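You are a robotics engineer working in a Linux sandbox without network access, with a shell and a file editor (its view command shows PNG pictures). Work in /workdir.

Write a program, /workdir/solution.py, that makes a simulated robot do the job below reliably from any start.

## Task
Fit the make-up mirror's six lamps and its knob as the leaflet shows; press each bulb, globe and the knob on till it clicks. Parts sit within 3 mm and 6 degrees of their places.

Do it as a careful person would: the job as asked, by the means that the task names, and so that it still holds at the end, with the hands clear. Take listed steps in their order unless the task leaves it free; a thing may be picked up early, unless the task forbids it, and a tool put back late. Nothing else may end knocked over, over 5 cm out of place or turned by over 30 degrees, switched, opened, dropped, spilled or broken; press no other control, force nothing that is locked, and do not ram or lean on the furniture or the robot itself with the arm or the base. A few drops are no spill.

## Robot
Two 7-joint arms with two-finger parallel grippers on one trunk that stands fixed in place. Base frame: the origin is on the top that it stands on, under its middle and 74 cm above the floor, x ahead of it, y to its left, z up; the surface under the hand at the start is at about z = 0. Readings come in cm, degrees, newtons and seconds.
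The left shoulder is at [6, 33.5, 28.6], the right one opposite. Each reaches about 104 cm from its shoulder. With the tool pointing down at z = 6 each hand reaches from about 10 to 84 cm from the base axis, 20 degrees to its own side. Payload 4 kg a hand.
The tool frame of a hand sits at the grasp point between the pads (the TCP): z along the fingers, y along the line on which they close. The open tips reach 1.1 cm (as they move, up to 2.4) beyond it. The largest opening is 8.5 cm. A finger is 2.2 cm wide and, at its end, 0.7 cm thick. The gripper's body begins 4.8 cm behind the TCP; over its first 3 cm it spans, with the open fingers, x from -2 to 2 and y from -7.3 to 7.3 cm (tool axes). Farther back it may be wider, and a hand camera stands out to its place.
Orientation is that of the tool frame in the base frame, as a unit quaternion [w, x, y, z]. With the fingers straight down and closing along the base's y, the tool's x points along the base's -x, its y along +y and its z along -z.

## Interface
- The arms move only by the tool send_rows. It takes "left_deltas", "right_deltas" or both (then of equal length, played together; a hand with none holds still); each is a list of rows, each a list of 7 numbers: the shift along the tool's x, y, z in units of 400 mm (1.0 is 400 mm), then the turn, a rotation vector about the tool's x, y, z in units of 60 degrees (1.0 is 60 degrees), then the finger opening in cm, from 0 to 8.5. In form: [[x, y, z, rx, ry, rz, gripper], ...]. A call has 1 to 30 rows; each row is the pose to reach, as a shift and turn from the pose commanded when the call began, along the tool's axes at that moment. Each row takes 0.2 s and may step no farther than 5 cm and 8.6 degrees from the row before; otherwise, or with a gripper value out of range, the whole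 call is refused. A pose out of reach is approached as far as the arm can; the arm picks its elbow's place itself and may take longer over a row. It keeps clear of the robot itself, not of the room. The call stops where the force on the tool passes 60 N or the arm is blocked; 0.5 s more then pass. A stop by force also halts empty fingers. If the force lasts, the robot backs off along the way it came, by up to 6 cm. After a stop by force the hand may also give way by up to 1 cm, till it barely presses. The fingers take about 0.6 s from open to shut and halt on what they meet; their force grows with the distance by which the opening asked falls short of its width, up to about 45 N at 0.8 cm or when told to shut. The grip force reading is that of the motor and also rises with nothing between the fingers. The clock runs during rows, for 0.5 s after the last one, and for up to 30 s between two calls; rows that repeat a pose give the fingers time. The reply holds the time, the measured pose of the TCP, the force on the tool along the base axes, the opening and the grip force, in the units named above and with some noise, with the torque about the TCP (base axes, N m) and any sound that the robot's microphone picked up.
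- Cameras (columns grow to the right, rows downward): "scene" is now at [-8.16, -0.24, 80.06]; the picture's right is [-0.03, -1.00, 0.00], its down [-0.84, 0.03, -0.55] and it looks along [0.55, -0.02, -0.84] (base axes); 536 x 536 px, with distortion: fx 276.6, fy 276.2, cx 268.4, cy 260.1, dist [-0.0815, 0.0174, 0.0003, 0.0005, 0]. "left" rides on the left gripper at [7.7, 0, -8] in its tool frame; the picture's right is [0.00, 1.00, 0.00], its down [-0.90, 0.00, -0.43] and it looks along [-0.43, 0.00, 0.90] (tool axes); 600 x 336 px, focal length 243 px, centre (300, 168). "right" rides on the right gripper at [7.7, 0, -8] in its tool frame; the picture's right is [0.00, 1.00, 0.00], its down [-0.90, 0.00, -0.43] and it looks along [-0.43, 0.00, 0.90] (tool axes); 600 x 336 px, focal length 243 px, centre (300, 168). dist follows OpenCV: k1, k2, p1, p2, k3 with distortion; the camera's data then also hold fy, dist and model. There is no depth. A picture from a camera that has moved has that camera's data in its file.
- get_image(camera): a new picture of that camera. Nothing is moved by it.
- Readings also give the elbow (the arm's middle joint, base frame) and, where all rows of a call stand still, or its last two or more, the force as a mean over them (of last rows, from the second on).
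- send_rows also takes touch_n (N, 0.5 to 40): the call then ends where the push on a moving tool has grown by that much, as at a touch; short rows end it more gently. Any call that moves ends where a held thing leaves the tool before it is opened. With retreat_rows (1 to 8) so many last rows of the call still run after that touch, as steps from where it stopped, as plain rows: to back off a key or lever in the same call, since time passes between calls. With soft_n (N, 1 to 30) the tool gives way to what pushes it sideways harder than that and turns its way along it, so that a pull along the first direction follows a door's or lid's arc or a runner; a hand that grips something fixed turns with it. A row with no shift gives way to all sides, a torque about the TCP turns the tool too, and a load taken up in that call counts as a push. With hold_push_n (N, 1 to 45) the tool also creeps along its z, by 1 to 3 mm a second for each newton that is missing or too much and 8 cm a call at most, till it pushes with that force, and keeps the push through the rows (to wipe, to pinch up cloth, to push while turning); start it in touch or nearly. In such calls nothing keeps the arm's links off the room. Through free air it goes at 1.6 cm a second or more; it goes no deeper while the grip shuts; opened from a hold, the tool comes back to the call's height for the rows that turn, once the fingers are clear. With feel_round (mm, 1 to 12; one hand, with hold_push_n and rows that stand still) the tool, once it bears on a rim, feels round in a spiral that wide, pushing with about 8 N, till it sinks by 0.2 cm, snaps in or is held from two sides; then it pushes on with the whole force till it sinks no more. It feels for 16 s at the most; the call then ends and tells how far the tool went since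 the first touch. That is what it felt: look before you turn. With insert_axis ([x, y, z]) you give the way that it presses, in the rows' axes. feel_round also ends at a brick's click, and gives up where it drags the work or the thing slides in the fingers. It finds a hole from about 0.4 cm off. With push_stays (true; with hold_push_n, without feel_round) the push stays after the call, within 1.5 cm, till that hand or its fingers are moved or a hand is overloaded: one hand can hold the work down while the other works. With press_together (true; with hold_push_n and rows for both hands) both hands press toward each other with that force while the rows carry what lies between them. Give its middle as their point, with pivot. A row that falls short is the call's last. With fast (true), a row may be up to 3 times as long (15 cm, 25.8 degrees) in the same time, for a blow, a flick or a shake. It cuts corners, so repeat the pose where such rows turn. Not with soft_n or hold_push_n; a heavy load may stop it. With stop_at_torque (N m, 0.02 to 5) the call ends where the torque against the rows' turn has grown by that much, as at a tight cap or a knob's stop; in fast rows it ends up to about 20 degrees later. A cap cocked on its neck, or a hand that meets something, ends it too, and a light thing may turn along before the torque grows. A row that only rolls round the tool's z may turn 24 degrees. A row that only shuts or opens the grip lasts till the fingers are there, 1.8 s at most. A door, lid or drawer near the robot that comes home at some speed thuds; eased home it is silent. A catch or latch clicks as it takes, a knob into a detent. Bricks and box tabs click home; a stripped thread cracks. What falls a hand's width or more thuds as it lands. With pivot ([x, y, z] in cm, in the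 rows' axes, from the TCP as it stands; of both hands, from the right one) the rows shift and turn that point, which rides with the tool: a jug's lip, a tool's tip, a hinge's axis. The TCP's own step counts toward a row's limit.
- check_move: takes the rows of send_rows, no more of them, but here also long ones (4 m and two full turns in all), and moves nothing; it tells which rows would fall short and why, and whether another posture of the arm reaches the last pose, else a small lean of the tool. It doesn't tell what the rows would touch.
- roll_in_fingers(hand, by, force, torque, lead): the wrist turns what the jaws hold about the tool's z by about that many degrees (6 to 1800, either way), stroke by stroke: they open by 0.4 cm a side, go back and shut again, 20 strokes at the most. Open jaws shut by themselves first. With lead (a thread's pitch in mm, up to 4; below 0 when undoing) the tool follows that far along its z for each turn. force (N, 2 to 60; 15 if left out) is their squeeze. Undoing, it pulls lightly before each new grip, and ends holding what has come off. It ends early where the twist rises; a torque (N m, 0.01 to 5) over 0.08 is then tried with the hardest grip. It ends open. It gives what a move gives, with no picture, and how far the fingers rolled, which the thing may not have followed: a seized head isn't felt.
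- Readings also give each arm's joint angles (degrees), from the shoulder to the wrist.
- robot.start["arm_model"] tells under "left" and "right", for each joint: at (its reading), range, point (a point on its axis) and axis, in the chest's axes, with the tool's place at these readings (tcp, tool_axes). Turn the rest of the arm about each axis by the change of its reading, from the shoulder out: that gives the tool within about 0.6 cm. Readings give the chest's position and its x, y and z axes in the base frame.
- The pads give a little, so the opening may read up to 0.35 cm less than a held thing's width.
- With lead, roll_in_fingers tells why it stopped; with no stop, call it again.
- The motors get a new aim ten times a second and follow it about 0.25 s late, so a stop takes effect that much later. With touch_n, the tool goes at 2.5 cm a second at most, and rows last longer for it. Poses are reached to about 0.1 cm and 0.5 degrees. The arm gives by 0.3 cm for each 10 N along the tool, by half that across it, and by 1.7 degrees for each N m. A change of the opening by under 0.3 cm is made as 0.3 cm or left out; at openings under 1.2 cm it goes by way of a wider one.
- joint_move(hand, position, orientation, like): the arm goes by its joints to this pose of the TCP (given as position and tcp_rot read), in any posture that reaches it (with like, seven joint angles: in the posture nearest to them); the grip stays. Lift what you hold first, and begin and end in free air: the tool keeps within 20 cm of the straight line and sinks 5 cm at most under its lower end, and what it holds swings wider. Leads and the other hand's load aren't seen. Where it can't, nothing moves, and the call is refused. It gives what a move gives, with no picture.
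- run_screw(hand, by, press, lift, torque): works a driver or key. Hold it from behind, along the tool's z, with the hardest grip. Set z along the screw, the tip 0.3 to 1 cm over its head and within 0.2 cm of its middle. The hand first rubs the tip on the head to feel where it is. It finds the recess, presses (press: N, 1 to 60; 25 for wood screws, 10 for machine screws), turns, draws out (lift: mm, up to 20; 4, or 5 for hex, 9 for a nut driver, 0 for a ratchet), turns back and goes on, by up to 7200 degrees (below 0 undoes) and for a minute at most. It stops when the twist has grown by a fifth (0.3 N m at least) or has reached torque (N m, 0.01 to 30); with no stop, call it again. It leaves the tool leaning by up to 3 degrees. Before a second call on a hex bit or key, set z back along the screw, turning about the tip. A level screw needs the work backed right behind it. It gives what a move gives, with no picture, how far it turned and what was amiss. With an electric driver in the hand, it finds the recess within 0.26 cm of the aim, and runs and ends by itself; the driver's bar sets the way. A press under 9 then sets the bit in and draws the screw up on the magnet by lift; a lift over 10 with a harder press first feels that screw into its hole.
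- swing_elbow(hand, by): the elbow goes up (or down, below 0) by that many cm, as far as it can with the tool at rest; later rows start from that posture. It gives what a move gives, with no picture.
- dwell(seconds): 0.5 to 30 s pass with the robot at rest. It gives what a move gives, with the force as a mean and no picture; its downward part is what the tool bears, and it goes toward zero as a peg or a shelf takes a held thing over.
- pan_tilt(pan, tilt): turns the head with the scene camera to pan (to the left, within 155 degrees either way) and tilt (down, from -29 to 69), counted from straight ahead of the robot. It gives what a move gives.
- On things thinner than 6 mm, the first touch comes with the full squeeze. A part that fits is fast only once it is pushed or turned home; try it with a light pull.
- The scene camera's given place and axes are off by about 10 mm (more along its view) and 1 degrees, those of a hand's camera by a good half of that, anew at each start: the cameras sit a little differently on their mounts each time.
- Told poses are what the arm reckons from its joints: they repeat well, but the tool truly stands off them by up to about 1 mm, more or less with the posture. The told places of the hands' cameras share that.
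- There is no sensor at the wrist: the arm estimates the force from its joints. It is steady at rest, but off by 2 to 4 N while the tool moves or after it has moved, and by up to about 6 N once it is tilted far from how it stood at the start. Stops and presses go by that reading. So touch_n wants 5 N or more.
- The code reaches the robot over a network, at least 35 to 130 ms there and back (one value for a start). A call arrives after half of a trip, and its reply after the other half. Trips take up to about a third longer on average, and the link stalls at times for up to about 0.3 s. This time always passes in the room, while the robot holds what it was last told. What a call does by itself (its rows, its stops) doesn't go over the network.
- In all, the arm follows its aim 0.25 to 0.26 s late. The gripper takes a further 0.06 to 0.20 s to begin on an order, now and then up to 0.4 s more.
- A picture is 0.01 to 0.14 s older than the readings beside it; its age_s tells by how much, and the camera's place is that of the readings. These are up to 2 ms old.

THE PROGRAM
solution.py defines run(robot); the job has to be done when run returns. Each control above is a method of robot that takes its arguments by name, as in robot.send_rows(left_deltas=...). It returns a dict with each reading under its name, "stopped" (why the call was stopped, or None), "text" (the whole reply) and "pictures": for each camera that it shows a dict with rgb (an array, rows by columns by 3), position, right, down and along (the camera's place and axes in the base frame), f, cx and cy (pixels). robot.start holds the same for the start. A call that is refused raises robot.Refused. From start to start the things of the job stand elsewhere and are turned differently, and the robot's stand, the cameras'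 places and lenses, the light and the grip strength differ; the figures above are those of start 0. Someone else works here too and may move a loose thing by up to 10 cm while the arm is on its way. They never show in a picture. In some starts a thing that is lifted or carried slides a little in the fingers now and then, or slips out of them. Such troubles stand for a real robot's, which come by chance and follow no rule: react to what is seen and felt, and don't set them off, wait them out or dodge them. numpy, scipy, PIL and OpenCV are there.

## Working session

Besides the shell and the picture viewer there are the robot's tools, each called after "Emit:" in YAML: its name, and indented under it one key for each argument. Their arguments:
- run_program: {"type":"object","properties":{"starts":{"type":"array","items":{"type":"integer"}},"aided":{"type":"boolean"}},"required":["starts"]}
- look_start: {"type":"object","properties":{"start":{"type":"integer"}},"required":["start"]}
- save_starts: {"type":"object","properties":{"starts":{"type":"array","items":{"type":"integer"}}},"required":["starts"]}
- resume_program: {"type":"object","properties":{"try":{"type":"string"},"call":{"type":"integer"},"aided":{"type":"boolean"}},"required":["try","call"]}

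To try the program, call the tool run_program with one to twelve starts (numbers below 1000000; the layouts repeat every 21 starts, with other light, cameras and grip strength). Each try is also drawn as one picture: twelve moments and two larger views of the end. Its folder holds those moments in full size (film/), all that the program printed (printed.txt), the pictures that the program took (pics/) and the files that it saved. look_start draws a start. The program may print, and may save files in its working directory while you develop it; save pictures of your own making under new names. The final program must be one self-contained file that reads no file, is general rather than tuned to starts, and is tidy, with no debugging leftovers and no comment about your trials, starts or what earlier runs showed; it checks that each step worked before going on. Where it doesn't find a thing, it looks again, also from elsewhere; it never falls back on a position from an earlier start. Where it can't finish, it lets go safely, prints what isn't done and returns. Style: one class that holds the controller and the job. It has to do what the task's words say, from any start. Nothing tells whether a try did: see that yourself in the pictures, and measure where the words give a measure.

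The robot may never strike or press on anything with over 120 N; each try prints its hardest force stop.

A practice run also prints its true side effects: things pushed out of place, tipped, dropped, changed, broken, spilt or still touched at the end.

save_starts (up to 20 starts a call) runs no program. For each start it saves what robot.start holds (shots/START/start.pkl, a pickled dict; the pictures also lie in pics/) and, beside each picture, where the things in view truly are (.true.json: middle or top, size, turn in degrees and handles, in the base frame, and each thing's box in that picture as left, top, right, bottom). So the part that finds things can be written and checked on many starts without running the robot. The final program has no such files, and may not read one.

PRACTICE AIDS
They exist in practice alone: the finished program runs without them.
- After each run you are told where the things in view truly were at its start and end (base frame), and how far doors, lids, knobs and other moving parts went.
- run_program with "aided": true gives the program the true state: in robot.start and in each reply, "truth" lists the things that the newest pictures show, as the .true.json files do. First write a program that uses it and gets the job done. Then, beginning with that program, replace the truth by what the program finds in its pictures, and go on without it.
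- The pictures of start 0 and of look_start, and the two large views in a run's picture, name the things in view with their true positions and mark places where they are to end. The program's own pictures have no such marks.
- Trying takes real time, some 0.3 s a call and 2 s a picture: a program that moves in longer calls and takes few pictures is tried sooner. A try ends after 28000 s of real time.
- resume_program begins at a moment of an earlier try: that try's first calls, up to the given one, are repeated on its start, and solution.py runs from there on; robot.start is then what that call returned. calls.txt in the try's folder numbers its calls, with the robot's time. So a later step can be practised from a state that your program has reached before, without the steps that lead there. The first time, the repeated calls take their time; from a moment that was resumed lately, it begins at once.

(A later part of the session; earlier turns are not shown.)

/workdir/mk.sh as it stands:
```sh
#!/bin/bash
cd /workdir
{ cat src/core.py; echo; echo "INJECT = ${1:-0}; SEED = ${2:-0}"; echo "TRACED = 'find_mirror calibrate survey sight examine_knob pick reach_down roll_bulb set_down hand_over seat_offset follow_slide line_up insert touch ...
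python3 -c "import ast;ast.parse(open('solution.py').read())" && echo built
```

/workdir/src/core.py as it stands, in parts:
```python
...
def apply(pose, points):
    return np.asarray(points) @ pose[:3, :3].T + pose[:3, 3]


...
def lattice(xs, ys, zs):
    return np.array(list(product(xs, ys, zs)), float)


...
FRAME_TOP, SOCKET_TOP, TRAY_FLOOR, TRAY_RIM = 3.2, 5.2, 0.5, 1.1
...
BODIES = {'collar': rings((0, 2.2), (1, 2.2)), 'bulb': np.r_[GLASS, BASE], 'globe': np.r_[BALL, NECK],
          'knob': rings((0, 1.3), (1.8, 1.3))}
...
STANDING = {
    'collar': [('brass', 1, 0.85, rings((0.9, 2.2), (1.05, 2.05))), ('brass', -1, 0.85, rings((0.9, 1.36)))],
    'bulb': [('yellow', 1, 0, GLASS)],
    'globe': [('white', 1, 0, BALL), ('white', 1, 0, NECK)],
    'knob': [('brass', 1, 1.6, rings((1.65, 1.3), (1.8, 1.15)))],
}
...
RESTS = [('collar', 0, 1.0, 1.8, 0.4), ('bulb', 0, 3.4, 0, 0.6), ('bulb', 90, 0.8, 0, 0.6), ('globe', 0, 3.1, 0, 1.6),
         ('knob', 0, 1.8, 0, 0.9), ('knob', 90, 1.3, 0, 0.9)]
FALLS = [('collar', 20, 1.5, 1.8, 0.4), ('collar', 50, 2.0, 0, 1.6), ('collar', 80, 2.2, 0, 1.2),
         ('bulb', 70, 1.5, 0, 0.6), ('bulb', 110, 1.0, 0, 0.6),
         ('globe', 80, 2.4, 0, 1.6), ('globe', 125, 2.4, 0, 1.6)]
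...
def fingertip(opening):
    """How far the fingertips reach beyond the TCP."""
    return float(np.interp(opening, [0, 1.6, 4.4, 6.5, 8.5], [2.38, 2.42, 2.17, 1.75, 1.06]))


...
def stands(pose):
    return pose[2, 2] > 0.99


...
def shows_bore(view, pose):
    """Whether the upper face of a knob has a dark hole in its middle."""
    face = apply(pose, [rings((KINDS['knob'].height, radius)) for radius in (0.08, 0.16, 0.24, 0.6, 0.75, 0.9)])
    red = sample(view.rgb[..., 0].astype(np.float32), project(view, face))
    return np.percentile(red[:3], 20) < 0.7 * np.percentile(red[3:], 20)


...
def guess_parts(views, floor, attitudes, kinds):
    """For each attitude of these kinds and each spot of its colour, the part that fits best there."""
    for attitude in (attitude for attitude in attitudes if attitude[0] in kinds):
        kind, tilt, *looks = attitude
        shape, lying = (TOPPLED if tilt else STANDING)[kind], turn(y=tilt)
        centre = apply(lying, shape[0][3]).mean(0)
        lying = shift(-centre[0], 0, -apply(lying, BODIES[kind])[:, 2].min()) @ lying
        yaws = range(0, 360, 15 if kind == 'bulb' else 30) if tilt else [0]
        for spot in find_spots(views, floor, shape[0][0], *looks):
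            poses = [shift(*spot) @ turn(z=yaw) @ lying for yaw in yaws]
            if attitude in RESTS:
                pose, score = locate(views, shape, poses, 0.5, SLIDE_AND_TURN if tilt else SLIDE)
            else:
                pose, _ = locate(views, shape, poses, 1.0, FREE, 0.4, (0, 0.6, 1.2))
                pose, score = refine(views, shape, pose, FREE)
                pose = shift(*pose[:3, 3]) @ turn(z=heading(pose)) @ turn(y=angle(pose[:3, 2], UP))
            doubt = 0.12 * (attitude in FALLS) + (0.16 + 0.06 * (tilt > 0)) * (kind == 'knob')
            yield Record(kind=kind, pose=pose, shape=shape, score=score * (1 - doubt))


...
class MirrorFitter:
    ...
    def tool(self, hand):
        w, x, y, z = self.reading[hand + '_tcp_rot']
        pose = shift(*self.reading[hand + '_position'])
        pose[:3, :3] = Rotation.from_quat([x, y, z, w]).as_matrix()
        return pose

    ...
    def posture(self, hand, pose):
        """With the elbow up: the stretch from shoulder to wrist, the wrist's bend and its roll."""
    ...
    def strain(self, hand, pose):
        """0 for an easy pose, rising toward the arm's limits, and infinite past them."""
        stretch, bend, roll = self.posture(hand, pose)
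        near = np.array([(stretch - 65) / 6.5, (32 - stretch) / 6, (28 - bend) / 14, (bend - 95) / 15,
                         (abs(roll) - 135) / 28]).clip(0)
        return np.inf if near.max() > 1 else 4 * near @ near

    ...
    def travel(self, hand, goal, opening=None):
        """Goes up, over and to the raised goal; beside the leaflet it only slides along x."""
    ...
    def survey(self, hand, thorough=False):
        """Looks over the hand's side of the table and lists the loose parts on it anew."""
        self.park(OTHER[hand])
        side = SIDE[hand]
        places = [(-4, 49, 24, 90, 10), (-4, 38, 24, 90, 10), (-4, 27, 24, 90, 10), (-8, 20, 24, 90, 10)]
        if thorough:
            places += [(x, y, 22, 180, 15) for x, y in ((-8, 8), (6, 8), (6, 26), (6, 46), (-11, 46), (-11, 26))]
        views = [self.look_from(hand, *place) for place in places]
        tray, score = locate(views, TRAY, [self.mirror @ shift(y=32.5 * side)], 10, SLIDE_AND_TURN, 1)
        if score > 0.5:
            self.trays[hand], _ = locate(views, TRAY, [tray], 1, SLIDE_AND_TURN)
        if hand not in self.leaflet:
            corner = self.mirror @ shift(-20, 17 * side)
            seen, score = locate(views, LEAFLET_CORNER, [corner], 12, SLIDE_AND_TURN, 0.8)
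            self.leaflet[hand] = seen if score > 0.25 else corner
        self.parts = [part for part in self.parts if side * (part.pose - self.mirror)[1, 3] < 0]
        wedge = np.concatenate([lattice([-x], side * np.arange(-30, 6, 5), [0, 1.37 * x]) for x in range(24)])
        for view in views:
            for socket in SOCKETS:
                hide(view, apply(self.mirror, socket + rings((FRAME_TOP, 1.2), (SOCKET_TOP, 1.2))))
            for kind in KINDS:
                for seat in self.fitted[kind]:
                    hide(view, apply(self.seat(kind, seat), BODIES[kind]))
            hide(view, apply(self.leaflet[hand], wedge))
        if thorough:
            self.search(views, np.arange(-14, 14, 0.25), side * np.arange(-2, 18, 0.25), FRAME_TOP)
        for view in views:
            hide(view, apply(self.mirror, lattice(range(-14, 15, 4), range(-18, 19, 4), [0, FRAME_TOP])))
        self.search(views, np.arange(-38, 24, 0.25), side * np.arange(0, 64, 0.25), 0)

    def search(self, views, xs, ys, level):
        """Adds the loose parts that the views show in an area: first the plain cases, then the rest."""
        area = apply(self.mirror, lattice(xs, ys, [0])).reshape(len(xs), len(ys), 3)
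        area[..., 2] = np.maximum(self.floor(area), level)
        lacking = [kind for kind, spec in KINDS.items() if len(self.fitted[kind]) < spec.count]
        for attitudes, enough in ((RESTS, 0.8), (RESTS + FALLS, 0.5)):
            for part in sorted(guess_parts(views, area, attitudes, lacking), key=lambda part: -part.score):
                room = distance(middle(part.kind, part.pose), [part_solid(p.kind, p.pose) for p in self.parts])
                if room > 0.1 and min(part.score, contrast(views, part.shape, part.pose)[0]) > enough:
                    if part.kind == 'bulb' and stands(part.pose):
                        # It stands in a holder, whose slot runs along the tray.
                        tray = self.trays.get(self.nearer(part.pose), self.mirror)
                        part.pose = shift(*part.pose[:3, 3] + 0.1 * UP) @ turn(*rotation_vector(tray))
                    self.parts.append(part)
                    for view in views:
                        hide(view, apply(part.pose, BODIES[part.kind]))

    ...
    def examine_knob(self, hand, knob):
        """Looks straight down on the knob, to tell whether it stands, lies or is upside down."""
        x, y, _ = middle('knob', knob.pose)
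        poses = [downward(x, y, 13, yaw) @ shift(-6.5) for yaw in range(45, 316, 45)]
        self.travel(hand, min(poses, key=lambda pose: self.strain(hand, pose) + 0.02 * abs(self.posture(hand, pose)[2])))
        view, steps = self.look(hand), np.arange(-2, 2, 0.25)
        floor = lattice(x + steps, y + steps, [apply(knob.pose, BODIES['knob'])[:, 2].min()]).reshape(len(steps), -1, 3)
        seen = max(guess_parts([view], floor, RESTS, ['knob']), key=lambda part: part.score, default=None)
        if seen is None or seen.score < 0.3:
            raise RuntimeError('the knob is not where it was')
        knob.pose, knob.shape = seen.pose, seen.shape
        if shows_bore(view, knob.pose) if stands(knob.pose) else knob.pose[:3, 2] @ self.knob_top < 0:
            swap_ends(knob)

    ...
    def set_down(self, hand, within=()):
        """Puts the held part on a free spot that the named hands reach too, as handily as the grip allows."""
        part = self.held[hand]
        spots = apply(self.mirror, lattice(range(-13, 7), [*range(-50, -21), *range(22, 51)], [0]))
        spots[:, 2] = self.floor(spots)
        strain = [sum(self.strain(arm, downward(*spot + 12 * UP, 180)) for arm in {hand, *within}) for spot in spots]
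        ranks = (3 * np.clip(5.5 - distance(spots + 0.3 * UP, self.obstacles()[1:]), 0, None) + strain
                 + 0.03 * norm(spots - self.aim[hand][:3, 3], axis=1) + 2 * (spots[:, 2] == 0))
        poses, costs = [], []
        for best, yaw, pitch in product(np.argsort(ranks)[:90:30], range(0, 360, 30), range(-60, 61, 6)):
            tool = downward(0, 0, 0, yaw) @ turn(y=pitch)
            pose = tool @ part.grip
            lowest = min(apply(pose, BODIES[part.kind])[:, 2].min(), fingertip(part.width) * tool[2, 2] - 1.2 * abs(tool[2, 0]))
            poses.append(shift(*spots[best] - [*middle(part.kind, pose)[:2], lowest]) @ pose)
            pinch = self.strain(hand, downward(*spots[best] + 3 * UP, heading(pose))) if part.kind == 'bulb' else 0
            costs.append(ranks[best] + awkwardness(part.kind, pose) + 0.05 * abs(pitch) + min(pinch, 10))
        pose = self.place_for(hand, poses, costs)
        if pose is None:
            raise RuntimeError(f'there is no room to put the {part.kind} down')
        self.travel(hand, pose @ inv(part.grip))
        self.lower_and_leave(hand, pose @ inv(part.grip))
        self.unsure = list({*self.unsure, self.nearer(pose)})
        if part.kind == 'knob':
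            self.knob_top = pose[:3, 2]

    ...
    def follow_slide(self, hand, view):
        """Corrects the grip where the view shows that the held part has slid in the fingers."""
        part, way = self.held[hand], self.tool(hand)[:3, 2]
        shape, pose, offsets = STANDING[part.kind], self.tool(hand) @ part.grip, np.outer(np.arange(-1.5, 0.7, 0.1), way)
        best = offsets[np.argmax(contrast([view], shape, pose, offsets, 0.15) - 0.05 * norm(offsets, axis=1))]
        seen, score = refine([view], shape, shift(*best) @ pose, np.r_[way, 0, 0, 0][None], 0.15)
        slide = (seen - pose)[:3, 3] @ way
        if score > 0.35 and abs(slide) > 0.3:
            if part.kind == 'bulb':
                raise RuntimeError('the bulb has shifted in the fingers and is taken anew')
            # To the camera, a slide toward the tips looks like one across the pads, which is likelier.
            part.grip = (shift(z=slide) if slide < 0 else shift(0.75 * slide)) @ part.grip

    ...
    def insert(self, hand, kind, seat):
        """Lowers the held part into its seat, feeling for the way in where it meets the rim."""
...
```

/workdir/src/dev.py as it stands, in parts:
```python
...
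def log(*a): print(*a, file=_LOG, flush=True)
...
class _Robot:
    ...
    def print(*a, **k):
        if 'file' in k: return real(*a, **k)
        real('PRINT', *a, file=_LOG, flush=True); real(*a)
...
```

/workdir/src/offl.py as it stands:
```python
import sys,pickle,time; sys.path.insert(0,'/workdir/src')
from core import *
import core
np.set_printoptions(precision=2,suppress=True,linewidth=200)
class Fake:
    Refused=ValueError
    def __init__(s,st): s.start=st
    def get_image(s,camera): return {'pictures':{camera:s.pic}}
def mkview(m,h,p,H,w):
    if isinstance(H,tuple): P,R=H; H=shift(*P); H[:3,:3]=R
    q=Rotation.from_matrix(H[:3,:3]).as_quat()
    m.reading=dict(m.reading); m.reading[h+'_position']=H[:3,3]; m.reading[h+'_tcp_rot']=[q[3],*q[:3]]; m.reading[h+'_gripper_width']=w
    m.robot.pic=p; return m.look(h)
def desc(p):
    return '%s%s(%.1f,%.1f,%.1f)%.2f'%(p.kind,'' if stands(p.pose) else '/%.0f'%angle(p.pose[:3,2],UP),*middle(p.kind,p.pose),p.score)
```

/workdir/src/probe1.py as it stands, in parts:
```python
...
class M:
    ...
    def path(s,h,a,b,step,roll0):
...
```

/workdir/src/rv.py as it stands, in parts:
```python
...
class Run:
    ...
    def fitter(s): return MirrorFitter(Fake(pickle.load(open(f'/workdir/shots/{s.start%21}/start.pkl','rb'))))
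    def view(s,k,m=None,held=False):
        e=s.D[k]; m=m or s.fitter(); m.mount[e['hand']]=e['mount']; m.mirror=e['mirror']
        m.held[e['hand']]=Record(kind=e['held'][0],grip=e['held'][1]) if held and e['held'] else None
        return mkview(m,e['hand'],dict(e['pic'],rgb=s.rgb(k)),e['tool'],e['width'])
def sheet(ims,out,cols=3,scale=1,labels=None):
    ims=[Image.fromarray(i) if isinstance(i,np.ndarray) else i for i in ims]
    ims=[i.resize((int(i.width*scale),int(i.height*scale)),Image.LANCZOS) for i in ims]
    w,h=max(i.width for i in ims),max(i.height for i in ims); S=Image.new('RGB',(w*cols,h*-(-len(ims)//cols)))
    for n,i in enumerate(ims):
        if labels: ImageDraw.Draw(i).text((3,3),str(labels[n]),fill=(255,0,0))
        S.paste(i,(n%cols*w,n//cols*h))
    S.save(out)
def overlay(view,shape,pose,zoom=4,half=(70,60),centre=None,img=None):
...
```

```bash
cd /workdir && for s in 7 3 12; do echo == $s; grep -nE "^> (pick|set_down|fit|make_room)|PRINT|moved|NOT SEEN|= knob|touch_top [0-9-]|parts " runs/023_start$s/log.txt | sed -E 's/ (collar|bulb|globe)(\/[0-9]+)?\([^)]*\)[0-9.]+//g' | cut -c1-170; done; grep -n "parts 19" runs/023_start3/log.txt | sed -n 3p | cut -c1-900
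```

```text
== 7
45:   parts 9 
57:   parts 19 knob(55.2,27.8,1.4)0.81 
59:> pick left knob(55.2,27.8,1.4)0.81 grasp([55.22 27.83  3.13] open 4.0 tilt 0 cost 0.0)
63:   = knob knob/180(55.2,27.8,1.4)0.81 heading -90 
69:   = moved [ 0.02 -0.07] turned 0.0 
75:   = moved [-0.04 -0.06] turned 0.0 
80:   = moved [-0.01  0.02] turned 0.0 
86:> set_down left 
104:   parts 19 knob(52.0,25.3,1.4)0.55 
106:> pick left knob(52.0,25.3,1.4)0.55 grasp([52.04 25.31  3.13] open 4.0 tilt 0 cost 0.0)
110:   = knob knob/90(52.0,25.2,1.8)0.55 heading -89 
117:   = moved [0.07 0.01] turned 2.2 
123:   = moved [ 0.02 -0.08] turned 0.0 
128:   = moved [ 0.02 -0.03] turned 0.0 
132:> set_down left 
150:   parts 19 knob(52.1,26.3,1.4)0.83 
152:> pick left knob(52.1,26.3,1.4)0.83 grasp([52.14 26.34  3.13] open 4.0 tilt 0 cost 0.0)
156:   = knob knob/180(52.1,26.4,1.4)0.83 heading -90 
162:   = moved [-0.   -0.01] turned 0.0 
168:   = moved [-0.01 -0.01] turned 0.0 
173:   = moved [-0.01 -0.05] turned 0.0 
177:> set_down left 
195:   parts 19 knob(52.0,25.7,1.4)0.62 
197:> pick left knob(52.0,25.7,1.4)0.62 grasp([52.04 25.71  3.13] open 4.0 tilt 0 cost 0.0)
201:   = knob knob/90(52.0,25.9,1.8)0.62 heading -90 
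208:   = moved [ 0.02 -0.16] turned 0.1 
214:   = moved [ 0.07 -0.01] turned 0.0 
219:   = moved [-0.05 -0.02] turned 0.0 
223:> set_down left 
242:   parts 19 knob(52.0,26.3,1.4)0.80 
244:> pick left knob(52.0,26.3,1.4)0.80 grasp([52.   26.31  3.13] open 4.0 tilt 0 cost 0.0)
248:   = knob knob(52.0,26.3,1.4)0.80 heading 0 
254:   = moved [ 0.04 -0.02] turned 0.0 
260:   = moved [-0.01  0.  ] turned 0.0 
265:   = moved [-0.04  0.02] turned 0.0 
269:> fit left knob 0
287:   = touch_top 0.13
300:PRINT not fitted: 6 x collar, 6 x bulb, 6 x globe
== 3
45:   parts 9 
57:   parts 19 knob(57.5,35.3,1.4)0.81 
59:> pick left knob(57.5,35.3,1.4)0.81 grasp([57.47 34.82  3.28] open 4.0 tilt 18 cost 5.2)
63:   = knob knob/180(57.5,35.4,1.4)0.81 heading -90 
69:   = moved [-0.02  0.02] turned 0.0 
75:   = moved [-0.01 -0.  ] turned 0.0 
80:   = moved [-0.03 -0.03] turned 0.0 
86:> set_down left 
103:   parts 19 
126:   parts 19 
151:   parts 19 
164:   parts 19 
176:   parts 19 
199:   parts 19 
224:   parts 19 
237:   parts 19 
249:   parts 19 
272:   parts 19 
297:   parts 19 
301:PRINT not fitted: 6 x collar, 6 x bulb, 6 x globe, 1 x knob
== 12
49:   parts 9 
61:   parts 19 knob(51.4,26.1,1.4)0.75 
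63:> pick left knob(51.4,26.1,1.4)0.75 grasp([51.39 26.13  3.13] open 4.0 tilt 0 cost 0.0)
67:   = knob knob/180(51.4,26.2,1.4)0.75 heading -90 
73:   = moved [-0.04 -0.09] turned 0.0 
79:   = moved [0. 0.] turned 0.0 
84:   = moved [ 0.03 -0.  ] turned 0.0 
88:> set_down left 
106:   parts 19 knob(49.9,42.3,0.9)0.73 
108:> pick left knob(49.9,42.3,0.9)0.73 grasp([49.93 42.26  2.63] open 4.0 tilt 0 cost 0.0)
112:   = knob knob/90(50.0,42.3,1.3)0.73 heading -88 
119:   = moved [-0.05 -0.03] turned 0.0 
125:   = moved [ 0.04 -0.  ] turned 0.0 
130:   = moved [0.2  0.07] turned 0.0 
134:> set_down left 
152:   parts 19 knob(50.1,42.8,0.9)0.80 
154:> pick left knob(50.1,42.8,0.9)0.80 grasp([50.09 42.79  2.63] open 4.0 tilt 0 cost 0.0)
158:   = knob knob/180(50.0,42.9,0.9)0.80 heading -90 
164:   = moved [ 0.04 -0.05] turned 0.0 
170:   = moved [-0.01  0.01] turned 0.0 
175:   = moved [-0.02  0.05] turned 0.0 
179:> set_down left 
196:   parts 19 knob(49.6,47.0,0.9)0.78 
198:> pick left knob(49.6,47.0,0.9)0.78 grasp([49.64 46.97  2.63] open 4.0 tilt 0 cost 0.0)
202:   = knob knob/180(49.5,47.0,0.9)0.78 heading -90 
208:   = moved [ 0.02 -0.05] turned 0.0 
214:   = moved [0.02 0.  ] turned 0.0 
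219:   = moved [-0.01  0.06] turned 0.0 
223:> set_down left 
242:   parts 19 knob/90(50.2,42.5,1.3)0.60 
244:> pick left knob/90(50.2,42.5,1.3)0.60 grasp([49.55 42.92  2.8 ] open 4.0 tilt 27 cost 16.7)
248:   = knob knob/90(50.2,42.7,1.3)0.60 heading -29 
255:   = moved [ 0.03 -0.01] turned 0.4 
261:   = moved [ 0.   -0.01] turned 0.0 
266:   = moved [ 0.05 -0.01] turned 0.0 
270:> set_down left 
288:   parts 19 knob(50.1,43.2,0.9)0.73 
290:> pick left knob(50.1,43.2,0.9)0.73 grasp([50.07 43.18  2.63] open 4.0 tilt 0 cost 0.0)
294:   = knob knob(50.1,43.3,0.9)0.73 heading 0 
300:   = moved [0.04 0.05] turned 0.0 
306:   = moved [-0.1  -0.06] turned 0.0 
311:   = moved [ 0.02 -0.  ] turned 0.0 
315:> fit left knob 0
335:   = touch_top 0.15
347:PRINT not fitted: 6 x collar, 6 x bulb, 6 x globe
126:   parts 19 collar(51.5,-37.5,1.0)0.99 bulb(51.5,-31.3,2.5)0.99 bulb(44.0,-31.3,2.5)0.98 collar(44.0,-37.5,1.0)0.97 globe(43.9,-44.9,3.2)0.94 globe(51.4,-44.9,3.2)0.94 bulb(36.5,-31.3,2.5)0.92 globe(36.4,-44.9,3.2)0.90 collar(36.5,-37.5,1.0)0.86 globe(47.9,40.9,2.7)0.92 globe(43.9,32.9,3.2)0.92 globe(36.5,32.9,3.2)0.90 collar(57.6,25.7,1.0)0.85 collar(46.1,23.3,1.0)0.84 collar(39.5,41.3,0.5)0.84 bulb/90(42.9,17.1,1.3)0.83 bulb/90(59.1,19.1,1.3)0.83 bulb/90(20.8,21.7,0.8)0.73 bulb(39.3,25.7,2.5)0.51 
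```

```bash
cd /workdir && python3 - <<'EOF'
p='src/core.py'; s=open(p).read()
a="""            doubt = 0.12 * (attitude in FALLS) + (0.16 + 0.06 * (tilt > 0)) * (kind == 'knob')
"""
b="""            # The knob's plain outline also fits pieces of other parts.
            doubt = 0.16 * (len(kinds) > 1) + 0.06 * (tilt > 0) if kind == 'knob' else 0.12 * (attitude in FALLS)
"""
assert a in s; s=s.replace(a,b); open(p,'w').write(s)
EOF
cat > /tmp/k4.py <<'EOF'
import sys,re; sys.path.insert(0,'/workdir/src')
from rv import *
ims=[];lab=[]
for name in sys.argv[1:]:
    r=Run(name); m=r.fitter(); L=open(r.d+'/log.txt').read().split('\n')
    for n,l in enumerate(L):
        if '= knob' in l:
            c=np.array(re.search(r'\(([^)]*)\)',l).group(1).split(','),float); k=int(L[n-1].split()[2]); v=r.view(k,m)
            fl=c[2]-(1.3 if '/90' in l else .9); st=np.arange(-2,2,.25)
            area=lattice(c[0]+st,c[1]+st,[fl]).reshape(16,16,3); P=list(guess_parts([v],area,RESTS,['knob']))
            a=max([p.score for p in P if stands(p.pose)]+[0]); b=max([p.score for p in P if not stands(p.pose)]+[0]); p=max(P,key=lambda p:p.score)
            ims.append(overlay(v,p.shape,p.pose,2,(40,40))); lab.append('%s:%d\nst %.2f ly %.2f b%d'%(name[1:3]+'/'+name.split('start')[1],k,a,b,shows_bore(v,p.pose)))
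sheet(ims,'/workdir/v/s.png',min(10,len(ims)),1,lab)
EOF
python3 /tmp/k4.py 023_start7 023_start12 023_start3
python3 - <<'EOF'
import sys; sys.path.insert(0,'/workdir/src')
from rv import *
r=Run('023_start3'); m=r.fitter()
for ks in ([24,25,26,27],):
    V=[r.view(k,m) for k in ks]; print([r.D[k]['stack'] for k in ks])
    st=np.arange(-3,3,.25); area=lattice(39.3+st,25.7+st,[.5]).reshape(24,24,3)
    print([desc(p) for p in guess_parts(V,area,RESTS,['knob'])])
EOF
```

```text
[['survey'], ['survey'], ['survey'], ['survey']]
['knob(38.9,25.5,1.4)0.48', 'knob/90(39.1,25.3,1.8)0.41']
```

View /workdir/v/s.png

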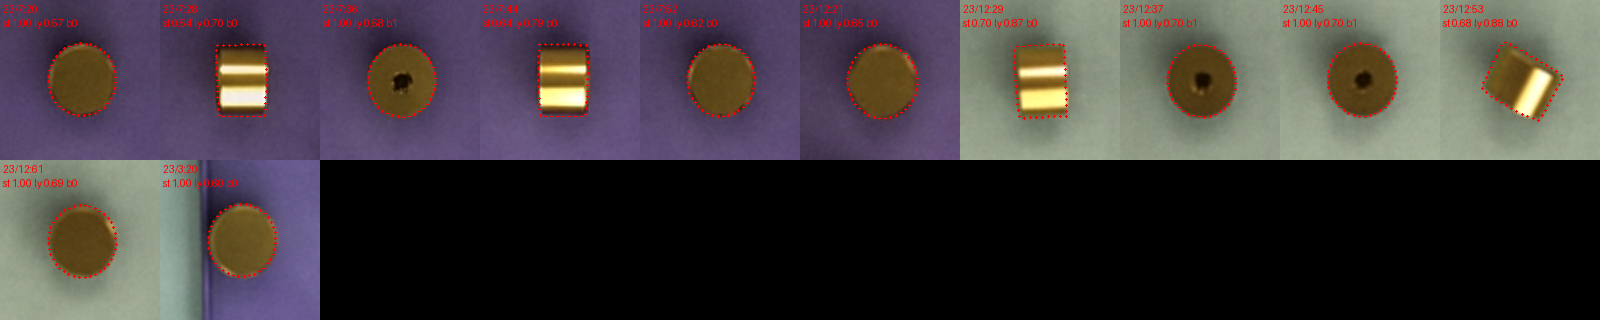

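```bash
cd /workdir && python3 - <<'EOF'
p='src/core.py'; s=open(p).read()
def rep(a,b):
    global s
    assert s.count(a)==1,(s.count(a),a)
    s=s.replace(a,b)
rep("side * np.arange(-2, 18, 0.25), FRAME_TOP)","side * np.arange(-2, 18, 0.25), FRAME_TOP, 0.5)")
rep("side * np.arange(0, 64, 0.25), 0)","side * np.arange(0, 64, 0.25), 0, 0.4 if thorough else 0.5)")
rep("def search(self, views, xs, ys, level):","def search(self, views, xs, ys, level, least):")
rep("(RESTS + FALLS, 0.5)):","(RESTS + FALLS, least)):")
open(p,'w').write(s)
EOF
awk 'length>120{print FILENAME":"FNR": "length}' src/core.py; ./mk.sh
```

```text
src/core.py:775: 121
src/core.py:885: 128
src/core.py:938: 121
built
```

```bash
cd /workdir && python3 - <<'EOF'
p='src/core.py'; s=open(p).read()
def rep(a,b):
    global s
    assert s.count(a)==1,(s.count(a),a)
    s=s.replace(a,b)
rep("""        self.travel(hand, min(poses, key=lambda pose: self.strain(hand, pose) + 0.02 * abs(self.posture(hand, pose)[2])))
""","""        self.travel(hand, min(poses, key=lambda pose: self.strain(hand, pose) + abs(self.posture(hand, pose)[2]) / 50))
""")
rep("""            lowest = min(apply(pose, BODIES[part.kind])[:, 2].min(), fingertip(part.width) * tool[2, 2] - 1.2 * abs(tool[2, 0]))
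""","""            tips = fingertip(part.width) * tool[2, 2] - 1.2 * abs(tool[2, 0])
            lowest = min(apply(pose, BODIES[part.kind])[:, 2].min(), tips)
""")
rep("""        shape, pose, offsets = STANDING[part.kind], self.tool(hand) @ part.grip, np.outer(np.arange(-1.5, 0.7, 0.1), way)
""","""        shape, pose = STANDING[part.kind], self.tool(hand) @ part.grip
        offsets = np.outer(np.arange(-1.5, 0.7, 0.1), way)
""")
open(p,'w').write(s)
EOF
./mk.sh
```

```text
built
```

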